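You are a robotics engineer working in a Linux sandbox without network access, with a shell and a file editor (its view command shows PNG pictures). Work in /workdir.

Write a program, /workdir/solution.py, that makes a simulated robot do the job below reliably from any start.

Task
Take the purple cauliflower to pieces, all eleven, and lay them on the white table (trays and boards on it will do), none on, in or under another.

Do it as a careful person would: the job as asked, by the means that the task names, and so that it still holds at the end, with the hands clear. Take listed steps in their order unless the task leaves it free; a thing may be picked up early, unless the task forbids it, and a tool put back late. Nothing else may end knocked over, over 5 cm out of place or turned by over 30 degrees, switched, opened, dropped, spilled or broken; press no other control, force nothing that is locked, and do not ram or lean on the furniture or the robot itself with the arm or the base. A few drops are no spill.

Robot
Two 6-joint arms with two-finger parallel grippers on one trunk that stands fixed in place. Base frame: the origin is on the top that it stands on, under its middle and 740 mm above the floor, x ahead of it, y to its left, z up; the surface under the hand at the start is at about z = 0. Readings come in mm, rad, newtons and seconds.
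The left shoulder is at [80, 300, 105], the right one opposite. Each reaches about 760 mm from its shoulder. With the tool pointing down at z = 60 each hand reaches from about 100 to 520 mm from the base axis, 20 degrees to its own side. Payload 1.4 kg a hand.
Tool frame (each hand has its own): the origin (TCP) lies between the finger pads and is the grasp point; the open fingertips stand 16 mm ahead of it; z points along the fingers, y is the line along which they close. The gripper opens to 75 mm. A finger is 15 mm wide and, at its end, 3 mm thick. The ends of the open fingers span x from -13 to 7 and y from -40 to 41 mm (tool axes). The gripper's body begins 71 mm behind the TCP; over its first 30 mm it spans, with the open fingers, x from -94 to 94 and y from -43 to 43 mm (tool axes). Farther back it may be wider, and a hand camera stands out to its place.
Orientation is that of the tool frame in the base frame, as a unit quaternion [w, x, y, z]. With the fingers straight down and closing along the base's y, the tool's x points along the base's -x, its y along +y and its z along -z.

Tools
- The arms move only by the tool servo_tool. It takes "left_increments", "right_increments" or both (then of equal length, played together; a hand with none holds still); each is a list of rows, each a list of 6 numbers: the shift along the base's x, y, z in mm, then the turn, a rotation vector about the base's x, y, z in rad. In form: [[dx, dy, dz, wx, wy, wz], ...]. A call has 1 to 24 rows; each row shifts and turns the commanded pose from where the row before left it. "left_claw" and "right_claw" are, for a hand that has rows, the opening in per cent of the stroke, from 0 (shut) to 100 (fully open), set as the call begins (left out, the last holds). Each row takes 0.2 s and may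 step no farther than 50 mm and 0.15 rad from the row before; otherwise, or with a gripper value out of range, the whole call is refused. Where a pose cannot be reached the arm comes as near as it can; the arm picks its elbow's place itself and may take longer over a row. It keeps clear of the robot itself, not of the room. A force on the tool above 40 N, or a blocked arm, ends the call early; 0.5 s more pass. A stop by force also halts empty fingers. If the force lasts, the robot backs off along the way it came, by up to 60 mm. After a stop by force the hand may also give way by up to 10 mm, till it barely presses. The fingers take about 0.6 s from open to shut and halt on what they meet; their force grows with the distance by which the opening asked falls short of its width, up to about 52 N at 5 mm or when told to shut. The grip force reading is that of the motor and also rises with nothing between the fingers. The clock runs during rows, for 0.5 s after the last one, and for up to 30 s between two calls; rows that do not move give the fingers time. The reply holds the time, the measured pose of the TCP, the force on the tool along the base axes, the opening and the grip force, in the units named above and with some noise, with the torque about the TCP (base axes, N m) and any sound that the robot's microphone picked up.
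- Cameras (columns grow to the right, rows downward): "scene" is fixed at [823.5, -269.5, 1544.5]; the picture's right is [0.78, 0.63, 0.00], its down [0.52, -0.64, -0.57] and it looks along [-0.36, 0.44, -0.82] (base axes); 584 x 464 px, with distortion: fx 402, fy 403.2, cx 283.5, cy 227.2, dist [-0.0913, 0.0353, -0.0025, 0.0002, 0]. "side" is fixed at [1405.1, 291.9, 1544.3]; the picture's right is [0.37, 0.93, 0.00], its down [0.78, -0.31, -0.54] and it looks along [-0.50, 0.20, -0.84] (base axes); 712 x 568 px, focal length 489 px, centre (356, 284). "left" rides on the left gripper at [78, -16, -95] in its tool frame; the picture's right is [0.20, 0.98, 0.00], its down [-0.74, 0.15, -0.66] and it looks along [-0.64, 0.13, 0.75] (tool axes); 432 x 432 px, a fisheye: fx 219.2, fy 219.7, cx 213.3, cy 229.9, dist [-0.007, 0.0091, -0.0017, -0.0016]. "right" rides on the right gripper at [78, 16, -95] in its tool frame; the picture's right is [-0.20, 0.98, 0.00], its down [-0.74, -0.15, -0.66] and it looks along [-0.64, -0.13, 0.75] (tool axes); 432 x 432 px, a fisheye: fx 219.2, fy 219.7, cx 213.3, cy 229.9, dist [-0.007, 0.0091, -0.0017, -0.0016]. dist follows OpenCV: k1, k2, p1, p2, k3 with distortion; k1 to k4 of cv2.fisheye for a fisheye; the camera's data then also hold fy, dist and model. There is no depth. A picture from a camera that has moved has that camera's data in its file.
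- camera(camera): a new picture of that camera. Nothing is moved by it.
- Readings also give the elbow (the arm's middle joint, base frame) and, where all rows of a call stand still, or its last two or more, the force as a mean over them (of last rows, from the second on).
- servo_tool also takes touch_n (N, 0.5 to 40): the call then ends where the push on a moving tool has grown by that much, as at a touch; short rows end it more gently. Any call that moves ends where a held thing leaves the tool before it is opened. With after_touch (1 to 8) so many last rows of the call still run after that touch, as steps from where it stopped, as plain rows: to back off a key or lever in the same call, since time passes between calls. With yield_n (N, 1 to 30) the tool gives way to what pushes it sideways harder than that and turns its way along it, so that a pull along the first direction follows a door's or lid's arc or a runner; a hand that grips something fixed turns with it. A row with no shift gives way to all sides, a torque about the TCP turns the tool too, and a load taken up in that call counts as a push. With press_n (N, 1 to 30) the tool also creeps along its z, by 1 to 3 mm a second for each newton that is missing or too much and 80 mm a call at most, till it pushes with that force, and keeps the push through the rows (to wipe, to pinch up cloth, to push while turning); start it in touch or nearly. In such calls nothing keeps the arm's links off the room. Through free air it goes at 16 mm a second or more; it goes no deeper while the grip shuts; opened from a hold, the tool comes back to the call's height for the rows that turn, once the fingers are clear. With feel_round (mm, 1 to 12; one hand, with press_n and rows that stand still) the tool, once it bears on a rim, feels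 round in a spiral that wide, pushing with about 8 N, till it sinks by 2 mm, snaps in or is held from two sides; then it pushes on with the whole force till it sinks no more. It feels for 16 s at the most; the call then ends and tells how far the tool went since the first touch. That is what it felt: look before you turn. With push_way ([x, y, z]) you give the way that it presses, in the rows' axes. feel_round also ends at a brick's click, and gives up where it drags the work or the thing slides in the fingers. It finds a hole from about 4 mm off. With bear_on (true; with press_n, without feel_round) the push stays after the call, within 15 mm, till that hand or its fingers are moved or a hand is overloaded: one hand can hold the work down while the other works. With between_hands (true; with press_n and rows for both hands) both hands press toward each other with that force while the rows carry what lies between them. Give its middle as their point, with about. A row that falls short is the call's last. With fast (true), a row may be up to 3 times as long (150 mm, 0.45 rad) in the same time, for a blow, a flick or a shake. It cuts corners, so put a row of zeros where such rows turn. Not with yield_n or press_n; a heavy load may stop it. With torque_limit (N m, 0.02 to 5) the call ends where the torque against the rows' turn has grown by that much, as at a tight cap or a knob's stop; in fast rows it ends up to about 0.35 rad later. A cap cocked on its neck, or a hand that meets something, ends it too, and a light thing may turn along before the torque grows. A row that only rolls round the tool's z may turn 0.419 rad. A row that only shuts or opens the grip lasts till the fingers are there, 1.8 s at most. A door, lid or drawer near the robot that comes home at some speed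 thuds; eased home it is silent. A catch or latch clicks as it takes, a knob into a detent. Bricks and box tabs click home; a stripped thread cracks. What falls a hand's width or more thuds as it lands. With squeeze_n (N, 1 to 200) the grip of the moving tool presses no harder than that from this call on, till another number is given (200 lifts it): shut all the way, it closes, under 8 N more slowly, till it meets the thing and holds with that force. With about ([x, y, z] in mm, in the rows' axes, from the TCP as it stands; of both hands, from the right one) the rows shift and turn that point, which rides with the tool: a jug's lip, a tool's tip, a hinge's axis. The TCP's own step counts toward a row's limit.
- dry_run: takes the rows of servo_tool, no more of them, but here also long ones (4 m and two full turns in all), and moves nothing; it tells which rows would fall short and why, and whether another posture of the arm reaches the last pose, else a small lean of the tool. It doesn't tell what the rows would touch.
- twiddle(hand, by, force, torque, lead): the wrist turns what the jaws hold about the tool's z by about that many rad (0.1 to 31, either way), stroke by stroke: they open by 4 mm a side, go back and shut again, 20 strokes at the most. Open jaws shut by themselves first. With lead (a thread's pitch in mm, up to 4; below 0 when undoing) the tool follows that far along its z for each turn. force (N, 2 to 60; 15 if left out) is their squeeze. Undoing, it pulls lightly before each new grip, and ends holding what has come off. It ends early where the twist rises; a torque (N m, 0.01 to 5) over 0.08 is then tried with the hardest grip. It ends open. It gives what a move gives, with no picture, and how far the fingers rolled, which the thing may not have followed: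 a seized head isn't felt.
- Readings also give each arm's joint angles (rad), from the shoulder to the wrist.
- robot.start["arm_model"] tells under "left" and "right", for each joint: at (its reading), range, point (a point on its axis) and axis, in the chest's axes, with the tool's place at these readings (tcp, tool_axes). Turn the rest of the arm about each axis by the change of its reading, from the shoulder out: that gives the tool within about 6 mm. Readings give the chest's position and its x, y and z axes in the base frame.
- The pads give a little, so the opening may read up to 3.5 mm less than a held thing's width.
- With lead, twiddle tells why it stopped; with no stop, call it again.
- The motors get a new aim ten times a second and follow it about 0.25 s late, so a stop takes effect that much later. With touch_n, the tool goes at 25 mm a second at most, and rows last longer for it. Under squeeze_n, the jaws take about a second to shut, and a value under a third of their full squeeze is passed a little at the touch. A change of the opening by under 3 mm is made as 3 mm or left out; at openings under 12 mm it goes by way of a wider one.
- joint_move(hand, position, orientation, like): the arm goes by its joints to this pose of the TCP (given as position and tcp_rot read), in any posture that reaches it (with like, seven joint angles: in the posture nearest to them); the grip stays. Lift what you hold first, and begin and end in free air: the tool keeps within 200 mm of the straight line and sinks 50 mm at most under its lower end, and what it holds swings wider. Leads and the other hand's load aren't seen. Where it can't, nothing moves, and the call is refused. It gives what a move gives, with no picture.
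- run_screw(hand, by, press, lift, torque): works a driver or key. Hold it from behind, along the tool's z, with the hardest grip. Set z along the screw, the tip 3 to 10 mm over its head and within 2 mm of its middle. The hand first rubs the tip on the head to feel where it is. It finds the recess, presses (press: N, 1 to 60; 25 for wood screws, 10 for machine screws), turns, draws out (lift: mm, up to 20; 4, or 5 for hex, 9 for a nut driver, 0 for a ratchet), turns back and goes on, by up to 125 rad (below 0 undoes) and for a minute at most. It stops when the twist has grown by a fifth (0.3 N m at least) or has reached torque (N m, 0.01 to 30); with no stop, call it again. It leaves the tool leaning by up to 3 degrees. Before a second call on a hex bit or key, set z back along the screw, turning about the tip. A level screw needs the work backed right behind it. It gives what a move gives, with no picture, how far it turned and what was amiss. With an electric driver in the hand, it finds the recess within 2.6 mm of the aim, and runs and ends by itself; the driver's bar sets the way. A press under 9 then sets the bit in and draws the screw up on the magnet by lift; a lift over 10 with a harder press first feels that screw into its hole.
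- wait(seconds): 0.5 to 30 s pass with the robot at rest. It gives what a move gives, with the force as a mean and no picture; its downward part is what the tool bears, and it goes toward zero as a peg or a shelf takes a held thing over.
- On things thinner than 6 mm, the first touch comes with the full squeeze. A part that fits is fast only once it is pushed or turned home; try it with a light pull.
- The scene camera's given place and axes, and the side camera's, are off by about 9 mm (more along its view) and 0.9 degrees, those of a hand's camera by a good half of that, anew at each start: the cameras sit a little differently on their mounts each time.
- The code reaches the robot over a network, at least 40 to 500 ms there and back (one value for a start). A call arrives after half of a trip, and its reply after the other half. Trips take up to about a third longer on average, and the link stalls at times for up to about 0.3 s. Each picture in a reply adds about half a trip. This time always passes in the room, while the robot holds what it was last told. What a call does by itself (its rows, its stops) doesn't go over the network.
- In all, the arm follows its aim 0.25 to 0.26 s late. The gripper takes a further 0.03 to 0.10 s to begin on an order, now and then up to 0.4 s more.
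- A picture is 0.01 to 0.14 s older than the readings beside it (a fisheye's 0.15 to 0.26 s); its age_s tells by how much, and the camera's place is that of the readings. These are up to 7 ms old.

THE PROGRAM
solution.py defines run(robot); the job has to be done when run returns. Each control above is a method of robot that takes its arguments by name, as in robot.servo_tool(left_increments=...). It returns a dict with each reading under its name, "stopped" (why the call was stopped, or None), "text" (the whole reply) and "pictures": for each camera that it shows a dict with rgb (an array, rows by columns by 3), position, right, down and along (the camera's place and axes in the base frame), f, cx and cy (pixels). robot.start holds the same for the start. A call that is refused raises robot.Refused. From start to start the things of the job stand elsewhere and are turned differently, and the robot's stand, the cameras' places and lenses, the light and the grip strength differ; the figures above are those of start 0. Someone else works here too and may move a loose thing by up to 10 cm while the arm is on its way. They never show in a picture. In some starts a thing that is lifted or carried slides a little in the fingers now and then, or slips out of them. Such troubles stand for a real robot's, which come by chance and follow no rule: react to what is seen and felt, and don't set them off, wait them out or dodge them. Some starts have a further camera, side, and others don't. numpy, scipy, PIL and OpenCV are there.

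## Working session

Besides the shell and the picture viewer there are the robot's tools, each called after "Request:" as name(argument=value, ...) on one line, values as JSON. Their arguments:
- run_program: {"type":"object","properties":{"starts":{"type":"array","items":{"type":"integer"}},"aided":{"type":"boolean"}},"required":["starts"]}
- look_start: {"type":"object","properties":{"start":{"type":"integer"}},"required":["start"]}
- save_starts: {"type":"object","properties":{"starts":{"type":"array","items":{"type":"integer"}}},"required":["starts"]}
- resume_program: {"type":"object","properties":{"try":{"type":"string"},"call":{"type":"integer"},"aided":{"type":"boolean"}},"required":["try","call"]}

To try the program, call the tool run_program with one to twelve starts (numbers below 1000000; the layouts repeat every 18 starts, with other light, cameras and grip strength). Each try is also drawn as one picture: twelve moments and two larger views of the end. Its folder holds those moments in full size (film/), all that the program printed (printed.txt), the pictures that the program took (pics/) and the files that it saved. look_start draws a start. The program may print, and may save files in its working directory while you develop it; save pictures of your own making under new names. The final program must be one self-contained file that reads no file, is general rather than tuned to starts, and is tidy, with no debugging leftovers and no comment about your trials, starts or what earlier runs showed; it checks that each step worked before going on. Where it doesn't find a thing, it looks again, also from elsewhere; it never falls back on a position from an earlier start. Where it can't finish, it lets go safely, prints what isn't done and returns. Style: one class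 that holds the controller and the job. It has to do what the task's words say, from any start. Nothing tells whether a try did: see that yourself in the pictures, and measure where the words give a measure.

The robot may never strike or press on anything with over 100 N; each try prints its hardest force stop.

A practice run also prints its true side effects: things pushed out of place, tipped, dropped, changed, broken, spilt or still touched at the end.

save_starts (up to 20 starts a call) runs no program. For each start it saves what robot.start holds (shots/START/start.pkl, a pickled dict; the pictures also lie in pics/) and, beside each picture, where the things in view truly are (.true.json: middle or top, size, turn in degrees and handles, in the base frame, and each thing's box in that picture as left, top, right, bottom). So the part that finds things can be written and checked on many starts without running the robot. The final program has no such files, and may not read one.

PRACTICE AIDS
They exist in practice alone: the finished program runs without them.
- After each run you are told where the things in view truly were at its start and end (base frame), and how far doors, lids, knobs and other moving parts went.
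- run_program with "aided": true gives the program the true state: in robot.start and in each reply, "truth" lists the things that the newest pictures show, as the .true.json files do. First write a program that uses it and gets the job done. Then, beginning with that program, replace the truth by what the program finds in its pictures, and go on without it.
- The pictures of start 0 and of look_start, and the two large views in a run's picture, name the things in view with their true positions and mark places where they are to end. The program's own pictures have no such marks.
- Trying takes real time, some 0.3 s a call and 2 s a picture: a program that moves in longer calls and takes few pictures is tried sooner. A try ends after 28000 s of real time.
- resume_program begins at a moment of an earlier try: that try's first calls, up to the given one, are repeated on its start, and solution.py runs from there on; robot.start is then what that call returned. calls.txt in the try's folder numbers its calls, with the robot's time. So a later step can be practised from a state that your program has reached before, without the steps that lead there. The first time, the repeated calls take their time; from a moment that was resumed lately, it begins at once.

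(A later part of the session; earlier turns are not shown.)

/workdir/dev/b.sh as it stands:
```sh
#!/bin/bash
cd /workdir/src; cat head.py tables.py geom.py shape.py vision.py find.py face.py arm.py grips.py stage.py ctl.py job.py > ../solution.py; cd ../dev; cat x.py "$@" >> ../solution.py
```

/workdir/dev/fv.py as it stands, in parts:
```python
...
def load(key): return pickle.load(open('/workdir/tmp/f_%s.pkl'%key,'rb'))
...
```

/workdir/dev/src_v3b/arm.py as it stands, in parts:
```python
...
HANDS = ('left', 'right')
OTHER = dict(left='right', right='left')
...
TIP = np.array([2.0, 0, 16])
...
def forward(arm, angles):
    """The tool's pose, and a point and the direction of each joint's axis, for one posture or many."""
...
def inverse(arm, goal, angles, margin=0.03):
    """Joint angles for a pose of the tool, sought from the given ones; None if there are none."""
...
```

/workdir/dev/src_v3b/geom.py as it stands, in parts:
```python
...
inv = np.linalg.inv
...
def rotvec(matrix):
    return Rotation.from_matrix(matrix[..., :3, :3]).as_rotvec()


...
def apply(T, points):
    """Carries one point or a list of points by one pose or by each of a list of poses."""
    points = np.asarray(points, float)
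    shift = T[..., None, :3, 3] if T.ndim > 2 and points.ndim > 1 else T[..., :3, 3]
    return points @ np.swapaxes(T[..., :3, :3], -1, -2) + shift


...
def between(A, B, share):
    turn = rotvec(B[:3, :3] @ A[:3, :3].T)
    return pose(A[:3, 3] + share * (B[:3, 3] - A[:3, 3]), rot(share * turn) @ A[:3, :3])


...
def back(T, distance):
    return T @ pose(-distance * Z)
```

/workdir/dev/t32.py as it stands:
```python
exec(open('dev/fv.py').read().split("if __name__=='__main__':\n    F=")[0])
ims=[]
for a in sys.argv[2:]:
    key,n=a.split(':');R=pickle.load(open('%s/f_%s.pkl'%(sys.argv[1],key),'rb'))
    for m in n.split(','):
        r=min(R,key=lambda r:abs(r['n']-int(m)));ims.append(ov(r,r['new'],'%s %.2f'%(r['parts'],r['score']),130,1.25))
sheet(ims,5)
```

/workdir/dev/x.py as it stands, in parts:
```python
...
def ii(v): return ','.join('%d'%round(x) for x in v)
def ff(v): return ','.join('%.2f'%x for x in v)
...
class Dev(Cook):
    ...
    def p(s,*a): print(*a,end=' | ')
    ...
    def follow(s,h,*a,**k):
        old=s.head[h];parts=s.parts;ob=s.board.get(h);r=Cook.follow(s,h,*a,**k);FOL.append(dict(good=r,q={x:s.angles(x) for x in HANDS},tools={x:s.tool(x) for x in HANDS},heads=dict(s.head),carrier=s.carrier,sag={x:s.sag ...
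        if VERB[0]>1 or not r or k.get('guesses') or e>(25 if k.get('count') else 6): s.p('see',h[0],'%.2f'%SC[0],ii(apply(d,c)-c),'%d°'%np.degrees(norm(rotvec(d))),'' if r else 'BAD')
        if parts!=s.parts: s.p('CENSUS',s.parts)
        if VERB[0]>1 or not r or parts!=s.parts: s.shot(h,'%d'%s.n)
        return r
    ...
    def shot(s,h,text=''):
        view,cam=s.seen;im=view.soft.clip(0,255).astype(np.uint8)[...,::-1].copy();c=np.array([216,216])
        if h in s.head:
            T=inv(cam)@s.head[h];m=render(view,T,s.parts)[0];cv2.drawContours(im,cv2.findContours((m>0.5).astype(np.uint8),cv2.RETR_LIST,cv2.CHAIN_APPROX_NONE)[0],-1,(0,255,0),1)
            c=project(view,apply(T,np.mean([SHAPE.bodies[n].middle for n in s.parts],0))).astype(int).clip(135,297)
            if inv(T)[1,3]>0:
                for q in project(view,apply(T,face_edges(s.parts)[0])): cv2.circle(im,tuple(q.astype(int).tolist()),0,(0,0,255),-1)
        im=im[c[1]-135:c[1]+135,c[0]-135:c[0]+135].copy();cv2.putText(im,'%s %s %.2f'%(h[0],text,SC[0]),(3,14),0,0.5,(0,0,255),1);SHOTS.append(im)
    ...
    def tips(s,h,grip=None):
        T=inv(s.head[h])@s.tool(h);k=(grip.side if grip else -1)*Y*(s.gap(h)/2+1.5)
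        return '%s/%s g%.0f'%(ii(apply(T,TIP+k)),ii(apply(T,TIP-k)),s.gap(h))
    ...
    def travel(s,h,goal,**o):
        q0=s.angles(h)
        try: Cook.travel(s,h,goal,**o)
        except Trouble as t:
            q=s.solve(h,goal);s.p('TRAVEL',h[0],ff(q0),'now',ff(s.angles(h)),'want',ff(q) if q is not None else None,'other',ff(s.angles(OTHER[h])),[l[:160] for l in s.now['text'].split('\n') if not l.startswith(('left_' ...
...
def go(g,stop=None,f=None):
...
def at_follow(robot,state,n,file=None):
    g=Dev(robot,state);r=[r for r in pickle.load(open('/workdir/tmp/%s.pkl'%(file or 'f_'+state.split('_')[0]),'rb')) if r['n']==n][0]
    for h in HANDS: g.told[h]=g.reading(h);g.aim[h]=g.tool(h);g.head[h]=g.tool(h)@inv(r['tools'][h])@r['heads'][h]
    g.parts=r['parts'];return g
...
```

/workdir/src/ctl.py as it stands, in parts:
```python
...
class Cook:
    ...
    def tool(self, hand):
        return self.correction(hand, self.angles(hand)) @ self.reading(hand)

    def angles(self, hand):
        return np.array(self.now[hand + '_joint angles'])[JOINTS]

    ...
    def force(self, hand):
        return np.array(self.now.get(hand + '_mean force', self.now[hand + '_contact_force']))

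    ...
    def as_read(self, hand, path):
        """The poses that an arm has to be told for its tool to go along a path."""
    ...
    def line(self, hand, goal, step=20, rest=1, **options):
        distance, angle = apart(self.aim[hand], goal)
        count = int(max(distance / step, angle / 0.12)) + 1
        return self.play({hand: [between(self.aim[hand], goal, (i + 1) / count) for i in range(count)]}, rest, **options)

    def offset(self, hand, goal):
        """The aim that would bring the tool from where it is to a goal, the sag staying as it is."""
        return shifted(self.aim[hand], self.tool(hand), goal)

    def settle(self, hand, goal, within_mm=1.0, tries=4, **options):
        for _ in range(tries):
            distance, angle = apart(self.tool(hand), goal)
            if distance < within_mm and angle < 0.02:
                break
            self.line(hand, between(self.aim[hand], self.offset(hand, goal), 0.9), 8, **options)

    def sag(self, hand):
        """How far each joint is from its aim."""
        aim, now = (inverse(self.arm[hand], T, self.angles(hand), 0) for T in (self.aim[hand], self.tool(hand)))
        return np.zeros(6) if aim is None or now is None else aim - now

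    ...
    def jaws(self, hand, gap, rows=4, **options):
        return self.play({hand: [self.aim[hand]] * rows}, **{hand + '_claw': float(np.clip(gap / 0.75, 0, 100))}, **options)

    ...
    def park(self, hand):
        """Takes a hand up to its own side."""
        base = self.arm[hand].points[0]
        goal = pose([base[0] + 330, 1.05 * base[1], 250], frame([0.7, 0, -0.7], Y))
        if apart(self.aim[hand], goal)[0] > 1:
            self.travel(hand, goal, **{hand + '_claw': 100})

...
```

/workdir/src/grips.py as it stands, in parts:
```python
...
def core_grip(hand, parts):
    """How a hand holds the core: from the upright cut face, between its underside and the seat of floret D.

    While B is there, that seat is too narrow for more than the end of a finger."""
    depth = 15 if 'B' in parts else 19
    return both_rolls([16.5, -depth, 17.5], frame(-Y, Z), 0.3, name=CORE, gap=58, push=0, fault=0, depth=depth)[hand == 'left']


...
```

```bash
cd /workdir; cat dev/fv.py | head -40; cat > dev/t40.py <<'E'
exec(open('dev/fv.py').read().split("if __name__=='__main__':\n    F=")[0])
# list the follows of a key between calls
R=pickle.load(open('%s/f_%s.pkl'%(sys.argv[1],sys.argv[2]),'rb'))
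for r in R:
    if int(sys.argv[3])<=r['n']<=int(sys.argv[4]):
        d=inv(r['old'])@r['new'];c=[20,-30,30];T=inv(r['new'])@r['tool']
        print(r['n'],r['h'][0],r['a'],r['k'].keys(),'%.2f'%r['score'],'d',ii(apply(d,c)-c),ii(np.degrees(rotvec(d))),'tip',ii(apply(T,TIP)),'q',ff(r['q'][r['h']]),'g%.0f'%r['gap'])
E
python3 dev/t40.py tmp/b137 d4264 55 135;python3 dev/t40.py tmp/b137 d6001 55 105
```

```text
exec(open('dev/mock.py').read().split("if __name__")[0])
def ov(rec,H,text='',size=150,zoom=1.3):
    view=make_view(rec['pic']);im=view.soft.clip(0,255).astype(np.uint8)[...,::-1].copy();T=inv(rec['cam'])@H;parts=rec['parts']
    im=cv2.resize(im,None,fx=zoom,fy=zoom,interpolation=cv2.INTER_CUBIC)
    m=cv2.resize(render(view,T,parts)[0],im.shape[1::-1]);cv2.drawContours(im,cv2.findContours((m>0.5).astype(np.uint8),cv2.RETR_LIST,cv2.CHAIN_APPROX_NONE)[0],-1,(0,255,0),1)
    c=project(view,apply(T,np.mean([SHAPE.bodies[n].middle for n in parts],0))).astype(int).clip(size,432-size)
    if inv(T)[1,3]>0:
        for q in project(view,apply(T,face_edges(parts)[0])): cv2.circle(im,tuple(((q+.5)*zoom-.5).round().astype(int).tolist()),0,(0,0,255),-1)
    a=((c-size)*zoom).astype(int);w=int(2*size*zoom)-1
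    im=im[a[1]:a[1]+w,a[0]:a[0]+w].copy();cv2.putText(im,'%s %d %s'%(rec['h'][0],rec['n'],text),(3,14),0,0.5,(0,0,255),1);return im
def sheet(ims,cols=4,name='v'):
    ims=list(ims)
    while len(ims)%cols: ims.append(0*ims[0])
    cv2.imwrite('/workdir/tmp/%s.png'%name,np.vstack([np.hstack(ims[i:i+cols]) for i in range(0,len(ims),cols)]))
def load(key): return pickle.load(open('/workdir/tmp/f_%s.pkl'%key,'rb'))
if __name__=='__main__':
    F=load(sys.argv[1]);print([(r['n'],r['h'][0],round(r['score'],2)) for r in F])
    ns=list(map(int,sys.argv[2:]))
    if ns: sheet([ov(r,r['new'],'%.2f'%r['score']) for r in F if r['n'] in ns],min(4,len(ns)))
60 r ((8, 0.1),) dict_keys(['guesses']) 0.43 d 4,-3,-1 -3,-1,2 tip -2,-15,70 q 0.77,-0.09,1.96,1.19,1.35,0.93 g23
64 r ((8, 0.15),) dict_keys([]) 0.47 d 2,-3,-1 -1,-3,-2 tip -2,-13,73 q 0.50,0.10,1.58,1.08,1.44,1.85 g23
67 l ((14, 0.1), True) dict_keys(['count']) 0.66 d -6,-1,6 2,5,0 tip -5,73,10 q 0.34,0.09,2.79,-1.28,0.95,1.35 g57
70 l ((4, 0.04), True) dict_keys([]) 0.66 d -1,-3,1 0,0,-1 tip 0,36,15 q 0.44,0.11,2.65,-1.09,1.06,1.41 g57
73 l ((4, 0.04), True) dict_keys([]) 0.63 d 0,0,0 -2,0,0 tip 11,9,19 q 0.48,0.19,2.53,-1.04,1.09,1.41 g57
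89 r ((8, 0.15),) dict_keys([]) 0.58 d -2,-11,4 -12,2,-9 tip -5,-14,72 q 0.47,0.16,1.55,1.08,1.36,1.82 g22
92 l ((14, 0.1), True) dict_keys(['count']) 0.72 d -4,-4,-3 0,3,-1 tip -4,79,7 q 0.23,0.43,2.62,-1.48,0.69,1.61 g58
95 l ((4, 0.04), True) dict_keys([]) 0.70 d 2,-1,1 -1,0,0 tip -1,34,16 q 0.36,0.47,2.50,-1.45,0.78,1.61 g58
98 l ((4, 0.04), True) dict_keys([]) 0.72 d 0,0,0 -1,0,0 tip 9,9,18 q 0.41,0.52,2.41,-1.43,0.84,1.62 g58
114 r ((8, 0.15),) dict_keys([]) 0.64 d 2,-14,-3 -12,-3,-9 tip -8,-15,82 q 0.48,0.15,1.56,1.08,1.27,1.82 g21
118 r ((8, 0.15),) dict_keys([]) 0.72 d 0,-7,2 -10,-3,-1 tip -5,-17,84 q 0.37,0.22,1.46,1.05,1.15,1.85 g21
122 r ((8, 0.15),) dict_keys([]) 0.65 d 0,-1,-1 -1,0,0 tip -4,-17,86 q 0.28,0.40,1.29,1.04,0.95,1.75 g21
125 l ((14, 0.1), True) dict_keys(['count']) 0.72 d -1,-2,-1 5,6,1 tip -3,79,15 q 0.14,0.69,2.03,-1.43,0.41,1.73 g57
128 l ((4, 0.04), True) dict_keys([]) 0.69 d 1,-2,3 -1,0,0 tip 0,34,11 q 0.25,0.59,1.99,-0.96,0.53,1.51 g57
131 l ((4, 0.04), True) dict_keys([]) 0.66 d 1,0,1 -2,0,0 tip 8,9,22 q 0.30,0.61,1.92,-0.95,0.58,1.54 g57
62 r ((8, 0.1),) dict_keys(['guesses']) 0.55 d 9,-1,-5 0,-5,0 tip -2,-11,76 q 0.89,0.07,1.80,1.22,1.20,1.02 g21
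66 r ((8, 0.15),) dict_keys([]) 0.55 d 1,0,0 2,-3,-2 tip -1,-10,76 q 0.45,0.10,1.62,1.06,1.25,1.85 g21
69 l ((14, 0.1), True) dict_keys(['count']) 0.74 d -6,-8,1 -2,9,-1 tip 0,83,18 q 0.27,-0.06,2.69,-0.92,0.82,1.21 g57
72 l ((4, 0.04), True) dict_keys([]) 0.78 d 0,-1,1 -1,0,0 tip 1,34,18 q 0.41,0.10,2.58,-0.96,0.91,1.38 g57
75 l ((4, 0.04), True) dict_keys([]) 0.73 d 0,-1,1 -2,0,0 tip 9,10,17 q 0.46,0.20,2.51,-1.00,0.97,1.42 g57
91 r ((8, 0.15),) dict_keys([]) 0.44 d 4,-7,3 -12,-2,2 tip -3,-12,78 q 0.42,0.15,1.61,1.02,1.18,1.84 g20
94 l ((14, 0.1), True) dict_keys(['count']) 0.79 d -7,-7,-4 -6,10,-10 tip -18,75,24 q 0.27,0.32,2.69,-1.45,0.76,1.44 g57
97 l ((4, 0.04), True) dict_keys([]) 0.75 d -2,-4,0 -1,-1,1 tip 5,37,19 q 0.33,0.57,2.42,-1.51,0.65,1.68 g57
100 l ((4, 0.04), True) dict_keys([]) 0.78 d 2,-1,1 -2,0,0 tip 7,10,19 q 0.40,0.61,2.35,-1.51,0.72,1.70 g57
```

```bash
cd /workdir; ls runs/137_start68; sed -n 70,82p runs/137_start68/calls.txt | cut -c1-400; ls runs/137_start68/pics | sed -n 1,60p | tr '\n' ' '; for s in 54 55 56 57 58 59 60 61 62 63 64 65; do grep -h 'Kl f0\|Kr f0' runs/136_start$s/printed.txt | cut -c1-150; done;  for s in 66 71 72 74 75 77; do grep -h 'Kl f0\|Kr f0' runs/137_start$s/printed.txt | cut -c1-150; done
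```

```text
calls.txt
film
film.png
pics
printed.txt
solution.py
70 134.8 s camera
71 137.8 s servo_tool
72 138.9 s servo_tool
73 139.1 s camera
74 141.4 s servo_tool
75 142.7 s servo_tool
76 143.8 s servo_tool
77 145.8 s servo_tool
78 147.1 s servo_tool
79 148.4 s servo_tool
80 153.8 s servo_tool
81 155.5 s servo_tool
82 158.6 s servo_tool
000_left.json 000_left.png 000_right.json 000_right.png 000_scene.json 000_scene.png 000_side.json 000_side.png 004_left.json 004_left.png 006_left.json 006_left.png 010_right.json 010_right.png 014_left.json 014_left.png 018_left.json 018_left.png 021_left.json 021_left.png 042_left.json 042_left.png 045_left.json 045_left.png 055_right.json 055_right.png 059_right.json 059_right.png 062_right.json 062_right.png 076_right.json 076_right.png 081_right.json 081_right.png 085_left.json 085_left.png 089_left.json 089_left.png 092_left.json 092_left.png 111_right.json 111_right.png 115_left.json 115_left.png 118_left.json 118_left.png 122_left.json 122_left.png 141_right.json 141_right.png 145_right.json 145_right.png 150_right.json 150_right.png 153_left.json 153_left.png 157_left.json 157_left.png 160_left.json 160_left.png @106 t201 ABCEFGHIJK: st1 323,2,110 up1.0 | Kr f0.0 s-1 | 16,-15,-1/16,-15,40 g38 | g37 | hold 0.61 -1,3,-1 0,1,-1° g37.0 | 
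@62 t111 ABCEFGHIJK: st1 360,-17,109 up1.0 | Kl f0.0 s1 | 18,-21,-5/18,-21,36 g38 | g37 | see l 0.68 0,-11,-1 9°  | HOLD 0.68 -1,-2,-6 -6,-7,3° g36.7 
@58 t107 ABCEFGHIJK: see r 0.46 1,-6,-4 3°  | st1 385,-14,106 up1.0 | Kl f0.0 s1 | 18,-16,-1/18,-16,40 g38 | g37 | hold 0.69 0,-2,0 -1,-1,0° g36.6 | 
@96 t185 ABCEFGHIJK: see r 0.50 -2,-6,-2 2°  | st1 369,-7,106 up1.0 | Kl f0.0 s1 | 18,-17,0/18,-17,40 g37 | g36 | hold 0.69 0,-3,1 -1,-1,0° g36.2 | 
@60 t107 ABCEFGHIJK: see r 0.55 3,-5,-4 3°  | st1 366,-16,101 up1.0 | Kl f0.0 s1 | 17,-21,-3/18,-20,38 g38 | g37 | see l 0.74 -1,-10,0 9°  | HOLD 0.74
@84 t145 ABCEFGHIJK: see r 0.35 0,0,0 0° BAD | see r 0.24 0,0,0 0° BAD | st1 380,-23,112 up1.0 | Kl f0.0 s1 | 17,-16,0/17,-16,40 g38 | g37 | hold 0.76
@58 t102 ABCEFGHIJK: see r 0.46 2,-5,-5 1°  | st1 367,-10,106 up1.0 | Kl f0.0 s1 | 17,-17,-2/17,-17,39 g38 | g37 | hold 0.65 0,-3,0 -2,-1,0° g37.1 | 
@64 t131 ABCEFGHIJK: see r 0.48 3,-6,-5 5°  | st1 359,-2,99 up1.0 | Kl f0.0 s1 | see l 0.76 5,-5,4 2°  | Trouble: the fingers met nothing
@89 t192 ABCEFGHIJK: see r 0.42 4,-6,3 9°  | st1 376,-8,99 up1.0 | Kl f0.0 s1 | 18,-16,0/18,-16,41 g38 | g37 | hold 0.72 0,-3,0 0,0,0° g36.7 | 
@105 t214 ABCEFGHIJK: st1 290,4,112 up1.0 | Kr f0.0 s-1 | 16,-16,0/16,-16,40 g37 | g36 | hold 0.78 0,3,1 1,0,-1° g35.8 | 
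@243 t533 ABCEFGHIJK: see l 0.19 0,0,0 0° BAD | see l 0.70 9,-31,18 46°  | st1 440,20,60 up0.9 | Kr f0.0 s-1 | Trouble: a pose is out of reach
@248 t539 ABCEFGHIJK: st1 381,0,116 up0.9 | Kr f0.0 s-1 | 15,-16,0/15,-16,40 g37 | g36 | hold 0.77 -1,2,2 1,0,-1° g35.5 | 
@70 t132 ABCEFGHIJK: see r 0.41 0,0,0 0° BAD | see r 0.22 1,1,1 8°  | st1 373,7,110 up0.9 | Kl f0.0 s1 | 17,-17,-2/17,-17,38 g37 | g36 | hold 0.75 0,-
@59 t115 ABCEFGHIJK: see r 0.52 0,-6,-3 4°  | st1 376,-27,102 up1.0 | Kl f0.0 s1 | 19,-16,-3/19,-16,38 g38 | g37 | hold 0.70 1,-2,0 -1,0,0° g36.9 | 
@676 t1274 JK: st3 578,9,134 up0.4 | Kl f0.0 s1 | see l 0.61 7,-4,2 3°  | 14,-19,-3/14,-19,38 g37 | g36 | HOLD 0.53 6,0,-3 -5,2,-1° g36.5 | SECURE | H
@64 t128 ABCEFGHIJK: st1 297,0,101 up1.0 | Kl f0.0 s1 | 17,-16,-1/17,-16,40 g38 | g37 | hold 0.77 0,-2,0 0,0,0° g37.0 | 
@84 t153 ABCEFGHIJK: st1 312,-4,113 up1.0 | Kr f0.0 s-1 | 16,-15,-2/16,-15,39 g38 | g37 | hold 0.48 -1,1,1 0,0,0° g36.8 | 
@63 t112 ABCEFGHIJK: see r 0.42 0,0,0 0° BAD | see r 0.27 4,-7,0 6°  | st1 367,-25,104 up1.0 | Kl f0.0 s1 | 17,-17,-1/17,-17,40 g38 | g37 | hold 0.67 
@130 t244 ABCEFGHIJK: st1 297,5,112 up1.0 | Kr f0.0 s-1 | 16,-17,-1/16,-17,40 g38 | g37 | HOLD 0.71 -3,2,5 0,-1,-1° g37.0 | SECURE | hold 0.72 2,2,-1 
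@303 t573 ACEFHJK: st1 411,18,154 up0.0 | Kr f0.0 s-1 | see r 0.37 0,0,0 0° BAD | Trouble: the head is not where it was
@313 t597 ACEFHJK: st1 373,5,152 up-0.1 | Kr f0.0 s-1 | see r 0.67 -19,-18,-3 31°  | Trouble: the head is not as it was
@322 t618 ACEFHJK: st1 387,9,150 up-0.1 | Kr f0.0 s-1 | see r 0.43 -3,27,19 6°  | see r 0.24 0,0,0 0° BAD | see r 0.38 0,0,0 0° BAD | Trouble: the fin
@344 t660 ACEFHJK: st1 371,5,147 up-0.1 | Kr f0.0 s-1 | see r 0.24 0,0,0 0° BAD | see r 0.22 0,0,0 0° BAD | Trouble: the fingers met nothing
@60 t119 ABCEFGHIJK: see r 0.52 -1,-6,-2 3°  | st1 375,-16,105 up1.0 | Kl f0.0 s1 | 17,-16,-2/17,-16,39 g38 | g36 | hold 0.64 1,-2,0 0,0,0° g36.0 | 
@66 t116 ABCEFGHIJK: st1 377,-27,108 up1.0 | Kl f0.0 s1 | 18,-17,-2/17,-17,39 g38 | g37 | hold 0.75 0,-3,-3 -1,-2,1° g36.8 | <pop> | 
@81 t157 ABCEFGHIJK: see r 0.50 -1,-7,-3 3°  | st1 372,-23,102 up1.0 | Kl f0.0 s1 | 17,-15,-1/17,-15,39 g38 | g37 | hold 0.63 0,-2,-2 -1,-1,0° g37.0 |
```

```bash
cd /workdir; python3 dev/t32.py tmp/b137 d4264:67,70,73,95,98 d6001:69,72,75,97,100
```

```text
(no output)
```

View /workdir/tmp/v.png

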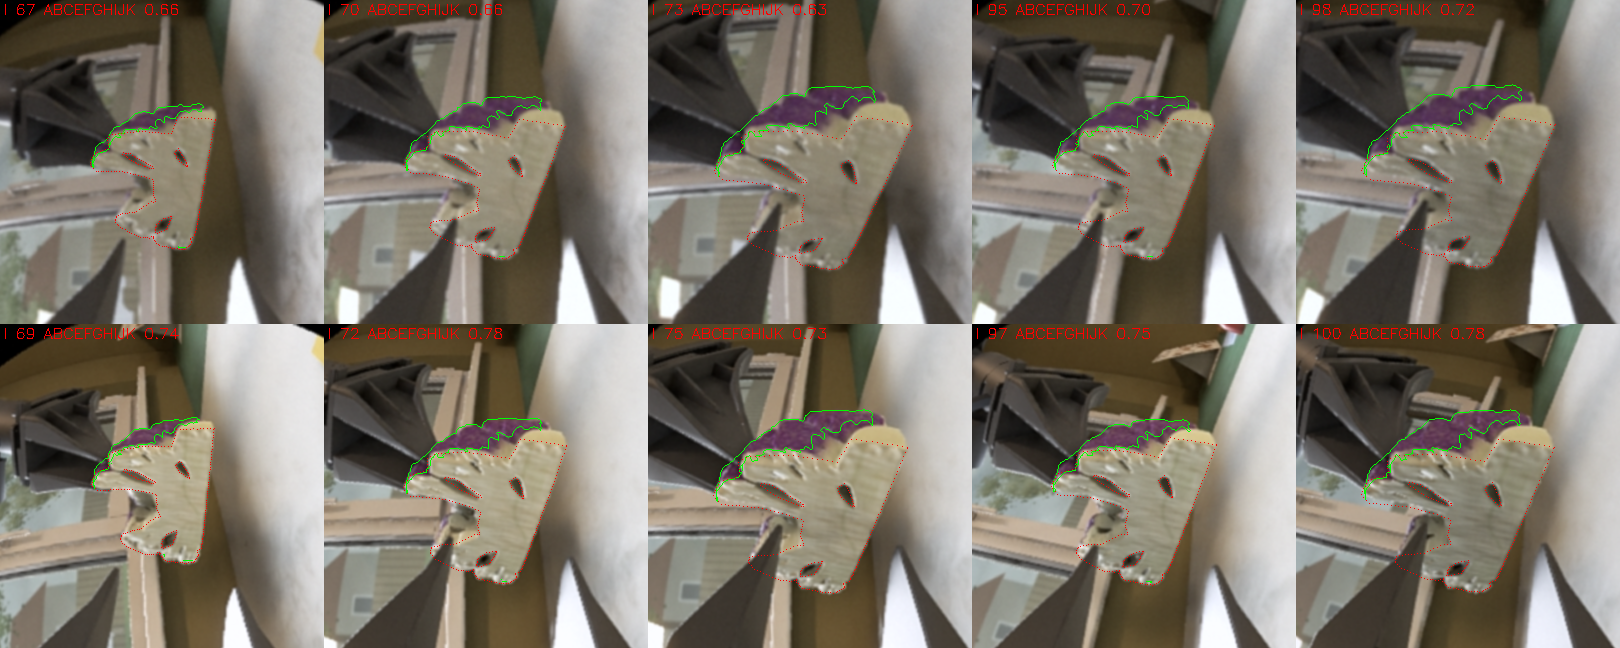

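```bash
cd /workdir; cat > dev/f4.py <<'E'
TAG='d'
def run(robot):
    g=at_follow(robot,'d4264_60',73,'b137/f_d4264');VERB[0]=1
    r=[r for r in pickle.load(open('/workdir/tmp/b137/f_d4264.pkl','rb')) if r['n']==73][0]
    for h in HANDS:
        g.aim[h]=forward(g.arm[h],inverse(g.arm[h],g.tool(h),g.angles(h),0)+r['sag'][h])[0];g.told[h]=g.as_read(h,[g.aim[h]])[0]
    def f():
        h='left';grip=core_grip(h,g.parts)
        def look(t):
            old=dict(g.head);g.p(t,g.tips(h,grip),'F',ii(g.head[h][:3,:3].T@g.force(h)));g.follow(h,(4,.08),True);g.p('=',g.tips(h,grip),ii(np.degrees(rotvec(inv(old[h])@g.head[h]))));g.shot(h,t);g.head=old;print()
        look('a');g.settle(h,g.head[h]@back(grip.pose,24),0.7,3);look('b')
        goal=g.offset(h,g.head[h]@grip.pose);a=g.aim[h]
        for s in (0.33,0.5,0.66,0.83,1):
            g.line(h,between(a,goal,s),4);look('%.2f'%s)
        g.settle(h,g.head[h]@grip.pose,1.5,2);look('settled')
        g.jaws(h,0,8,squeeze_n=7);look('shut')
    go(g,f=f)
E
bash dev/b.sh f4.py
```

```text
(no output)
```

Request:
resume_program(try="137_start68", call=73)

```text
start 68: the program ran to its end; ended at 169 s after 20 calls; force stops 0; side effects: cf core is still touched; floret p7 is still touched; picture: runs/138_start68/film.png
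truly, at the start (base frame, mm): white table top [345.0, -31.0, 0.0], turned 90.0 degrees; purple cauliflower middle [201.0, -46.0, 31.0], turned 95.0 degrees; purple floret middle [196.0, 16.0, 30.0], turned 95.0 degrees; purple floret middle [198.0, 5.0, 55.0], turned 95.0 degrees; purple floret middle [221.0, 6.0, 33.0], turned 95.0 degrees; purple floret middle [199.0, -21.0, 71.0], turned 95.0 degrees; purple floret middle [223.0, -15.0, 56.0], turned 95.0 degrees; purple floret middle [209.0, -47.0, 67.0], turned 95.0 degrees; purple floret middle [206.0, -65.0, 55.0], turned 95.0 degrees; yellow parts board middle [217.0, -23.0, 6.0], turned -85.0 degrees; crank knob middle [305.0, -250.0, -222.0], turned 90.0 degrees; grinding ring middle [310.0, 195.0, -231.0], turned -90.0 degrees; green hopper middle [395.0, -140.0, -220.0], turned -90.0 degrees; blue parts board middle [305.0, -165.0, -244.0], turned -90.0 degrees; bearing wheel middle [220.0, 195.0, -233.0], turned -90.0 degrees; blue parts board middle [305.0, 115.0, -231.0], turned -90.0 degrees
truly, at the end (base frame, mm): white table top [345.0, -31.0, 0.0], turned 90.0 degrees; purple cauliflower middle [400.0, -61.0, 130.0], turned 6.0 degrees; purple floret middle [461.0, -55.0, 136.0], turned 6.0 degrees; purple floret middle [447.0, -57.0, 160.0], turned 6.0 degrees; purple floret middle [451.0, -80.0, 140.0], turned 6.0 degrees; purple floret middle [441.0, 265.0, 14.0], turned 173.0 degrees; purple floret middle [427.0, -81.0, 160.0], turned 6.0 degrees; purple floret middle [394.0, -67.0, 166.0], turned 6.0 degrees; purple floret middle [401.0, -95.0, 139.0], turned 6.0 degrees; purple floret middle [378.0, -65.0, 151.0], turned 6.0 degrees; purple floret middle [382.0, -85.0, 133.0],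 turned 6.0 degrees; yellow parts board middle [217.0, -24.0, 6.0], turned -85.0 degrees; nut mill body middle [545.0, -25.0, -189.0], turned -90.0 degrees; hopper lid middle [305.0, -85.0, -229.0], turned -90.0 degrees; green hopper middle [395.0, -140.0, -220.0], turned -90.0 degrees; catch drawer middle [235.0, 30.0, -222.0], turned -90.0 degrees
```

```bash
cd /workdir; grep -v '^$' runs/138_start68/printed.txt; cp tmp/m_d4264r.png tmp/v.png
```

```text
key d4264r
a 11,10,-11/12,8,49 g57 F -1,2,0 | = 11,10,-12/11,7,48 g57 -1,0,0 | 
b 11,7,-8/11,7,51 g57 F 0,0,1 | = 11,6,-9/11,7,51 g57 -1,0,0 | 
0.33 7,4,-15/7,4,45 g57 F 0,1,1 | = 6,4,-15/7,4,44 g57 0,0,0 | 
0.50 6,1,-17/6,1,42 g57 F -1,2,0 | = 4,1,-18/5,1,41 g57 0,0,0 | 
0.66 6,0,-18/6,0,42 g57 F 0,2,0 | = 5,1,-19/6,1,41 g57 0,0,0 | 
0.83 6,0,-19/7,-1,41 g57 F 0,4,1 | = 4,1,-19/5,1,41 g57 1,0,-1 | 
1.00 6,-1,-19/7,-2,41 g57 F -1,2,1 | = 4,2,-19/5,1,41 g57 0,0,-1 | 
settled 7,-3,-21/9,-6,39 g57 F -3,5,0 | see l 0.64 0,-10,1 9°  | = 3,11,-18/5,1,41 g57 -6,1,-6 | 
shut 12,-11,15/12,-11,18 g0 F -1,3,0 | see l 0.63 -2,-13,2 13°  | = 9,3,19/9,2,22 g0 -10,1,-9 | 
END @80 t168 cpu12 ABCEFGHIJK
```

View /workdir/tmp/v.png

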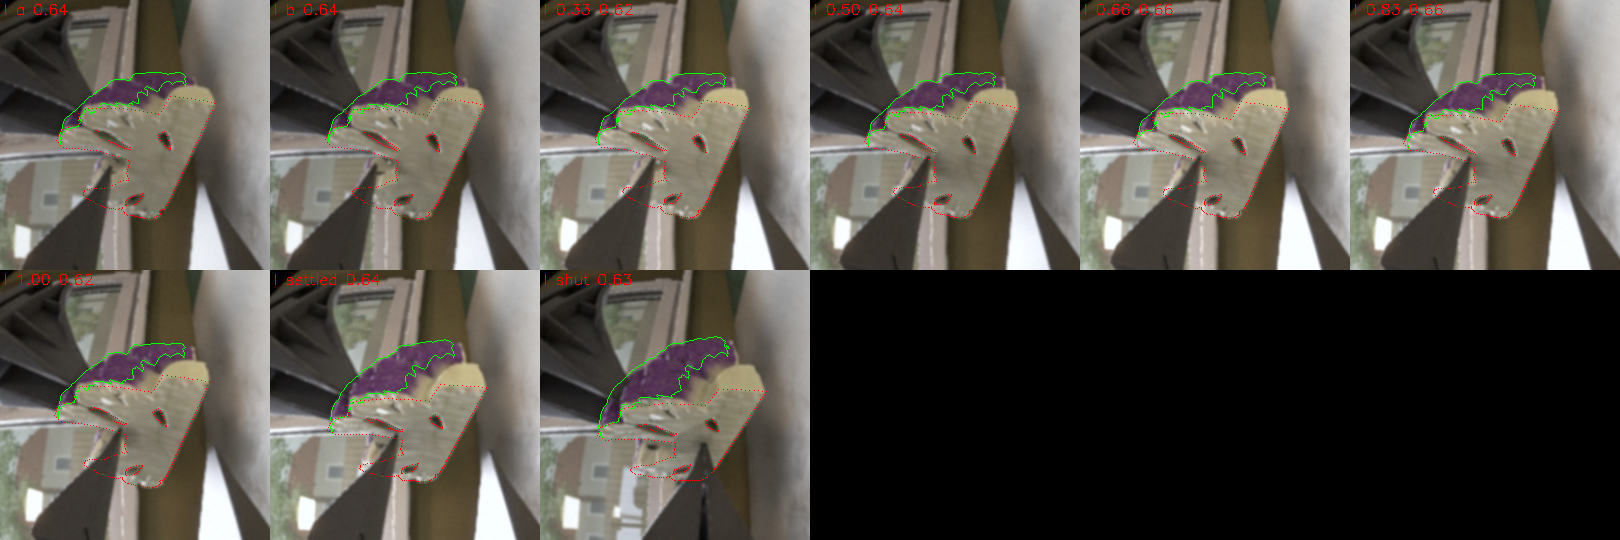

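```bash
cd /workdir; cat > dev/t41.py <<'E'
exec(open('dev/fv.py').read().split("if __name__=='__main__':\n    F=")[0])
import glob
for f in sorted(glob.glob('tmp/b137/f_*.pkl'))[:8]:
    R=pickle.load(open(f,'rb'))
    for h in HANDS:
        S=np.array([r['sag'][h] for r in R if r['h']==h and r['carrier']!=h and r['gap']>38]);S=S[np.abs(S).max(1)>0]
        if len(S)>20: print(f[-9:-4],h[0],len(S),' | '.join(ii(1000*np.percentile(S[:,j],[3,25,50,75,97])) for j in range(6)))
R=pickle.load(open('tmp/b137/f_d4264.pkl','rb'))
for r in R[:40]: print(r['n'],r['h'][0],r['a'],ii(1000*r['sag'][r['h']]),'   ',ii(1000*r['q'][r['h']]))
E
python3 dev/t41.py
```

```text
d4264 r 31 -9,-1,5,9,12 | -26,-8,8,12,18 | -26,-15,8,15,22 | -32,-24,-15,-1,20 | -20,-14,-9,11,23 | -11,0,8,14,25
d4308 r 28 -4,6,8,11,19 | -32,-9,9,11,23 | -34,-18,3,9,22 | -26,-14,-6,6,29 | -19,-12,-5,11,22 | -18,-1,8,15,33
d4338 r 21 -30,0,3,11,169 | -155,-19,-1,10,18 | -24,-16,10,69,274 | -75,-39,-13,2,29 | -87,-10,-4,2,219 | -82,-8,6,12,17
d5037 r 35 -5,5,7,9,15 | -22,-3,9,15,21 | -27,-19,4,12,20 | -30,-18,-10,8,27 | -20,-11,-1,9,22 | -10,0,5,13,21
d5131 r 40 -177,-81,2,7,22 | -67,-2,12,15,21 | -35,-23,4,17,88 | -33,-15,1,77,214 | -231,-31,-13,4,16 | -293,-83,-1,9,17
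d5180 l 26 -8,-3,2,5,7 | -28,-12,9,16,24 | -25,-12,8,16,19 | -25,-17,-9,5,19 | -23,-15,-2,13,19 | -18,-13,9,12,21
d5727 r 30 -12,-4,1,4,6 | -20,-3,9,14,27 | -32,-17,-3,14,19 | -31,-21,-14,0,26 | -29,-17,-12,5,12 | -18,-11,2,11,16
8 r ((20, 0.12),) 3,12,-14,5,10,-6     1087,257,1436,1419,1559,-171
11 l ((14, 0.1), False) 3,16,-21,12,-14,-14     983,180,1499,1237,1274,-314
14 l ((4, 0.04), False) 6,21,9,-9,-11,4     1014,194,1578,1136,1269,-312
17 l ((4, 0.04), False) 11,15,15,-12,4,14     1035,209,1655,1035,1269,-283
33 l ((8, 0.1),) 7,3,-34,21,11,-3     1052,304,1518,1124,1138,-271
43 r ((14, 0.1), False) 3,14,10,13,-13,14     721,-91,1799,1306,1342,667
46 r ((4, 0.04), False) 8,-14,13,-16,-1,15     742,-143,1983,1190,1316,899
49 r ((4, 0.04), False) 2,9,14,-17,11,1     768,-120,2049,1093,1328,925
60 r ((8, 0.1),) -2,-2,-27,5,-6,0     768,-93,1960,1189,1347,927
64 r ((8, 0.15),) -4,-3,-28,-55,0,15     503,103,1585,1080,1442,1850
67 l ((14, 0.1), True) -7,13,7,-10,-10,11     335,86,2793,-1278,951,1347
70 l ((4, 0.04), True) 6,15,-23,22,5,13     443,108,2653,-1089,1063,1405
73 l ((4, 0.04), True) 8,16,-20,18,2,4     485,188,2534,-1045,1091,1410
89 r ((8, 0.15),) -3,1,-28,-43,-25,-3     466,157,1548,1080,1360,1824
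92 l ((14, 0.1), True) 6,22,6,0,-10,0     234,433,2616,-1480,689,1607
95 l ((4, 0.04), True) 7,27,-17,0,11,8     356,471,2496,-1450,778,1609
98 l ((4, 0.04), True) 8,24,-18,15,12,14     414,518,2409,-1433,845,1618
114 r ((8, 0.15),) 7,-39,-2,-53,-24,7     480,147,1557,1084,1271,1820
118 r ((8, 0.15),) -2,5,-31,-51,-32,2     367,220,1461,1047,1154,1847
122 r ((8, 0.15),) -4,1,-23,-52,-44,-4     276,403,1293,1037,951,1754
125 l ((14, 0.1), True) 7,22,2,-8,-7,1     140,689,2026,-1428,405,1730
128 l ((4, 0.04), True) 7,-20,-20,12,9,-6     248,586,1991,-960,527,1513
131 l ((4, 0.04), True) 5,22,-22,-4,9,11     300,609,1922,-949,583,1538
140 l ((5, 0.12),) 4,22,-15,17,2,-7     347,688,1834,-990,628,1573
144 l ((5, 0.12),) 3,9,-17,-17,3,3     347,702,1833,-951,628,1562
151 r ((14, 0.1),) 5,19,7,-6,3,-15     297,155,1719,953,695,-1332
152 l ((5, 0.12),) 2,-25,2,-34,-34,3     440,307,2100,-182,723,967
158 r ((14, 0.1), False) 9,-1,-5,-12,-9,-3     1347,7,2440,-806,2672,-1391
161 r ((4, 0.04), False) -4,8,-15,19,-14,12     1216,31,2409,-813,2429,-1354
164 r ((4, 0.04), False) -5,10,-15,8,-10,10     1157,103,2339,-813,2381,-1326
189 l ((5, 0.12),) 2,2,-27,-34,19,-3     140,204,2267,-1052,937,401
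195 r ((14, 0.1), False) 9,-20,22,11,-10,-2     691,-445,1969,717,1328,-440
198 r ((4, 0.04), False) 2,8,15,-23,4,13     750,-323,2002,621,1335,-370
201 r ((4, 0.04), False) -6,4,19,-25,-11,14     745,-284,2054,501,1328,-346
225 l ((5, 0.12),) -7,10,-13,-27,-11,-9     422,187,1868,466,592,-431
230 r ((14, 0.1), False) 5,-21,-17,-3,-8,1     1407,-138,2766,-941,2592,-1478
233 r ((4, 0.04), False) -5,1,-11,23,-16,10     1236,-54,2656,-939,2370,-1471
236 r ((4, 0.04), False) -7,10,-16,-25,-17,11     1168,28,2613,-998,2290,-1454
260 l ((5, 0.12),) 2,3,-19,-60,6,-4     297,66,2278,-625,1004,325
266 r ((14, 0.1), False) 6,-17,12,-15,-10,5     -2,-141,2044,229,417,1569
```

```bash
cd /workdir; cat > dev/f4.py <<'E'
TAG='g'
def run(robot):
    g=Dev(robot);out=[]
    print(g.arm['left'].limits.round(2).tolist())
    for h,q in (('left',[0.48,0.19,2.53,-1.04,1.09,1.41]),('left',[0.3,0.5,1.5,0.8,1.5,0.2]),('right',[0.5,0.1,1.9,0.3,2.2,-1.0])):
        arm=g.arm[h];q=np.array(q);T=forward(arm,q)[0];T[2,3]=max(T[2,3],230);g.park(OTHER[h]);g.travel(h,T);q=inverse(arm,T,g.angles(h));rows=[]
        for d in (0.08,0.01,0.01,0,-0.01,-0.01,-0.01,-0.01,-0.01,-0.01,-0.05,0,0.03,0.03,0.03):
            a=g.angles(h);q=q+d;g.line(h,forward(arm,q)[0],6);rows.append(np.r_[d,g.angles(h)-a,g.sag(h)])
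        rows=np.array(rows);print(h)
        for j in range(6): print(' ',j,' '.join('%d/%d'%(round(1000*r[1+j]),round(1000*r[7+j])) for r in rows))
    print('\n'*2500)
E
bash dev/b.sh f4.py
```

```text
(no output)
```

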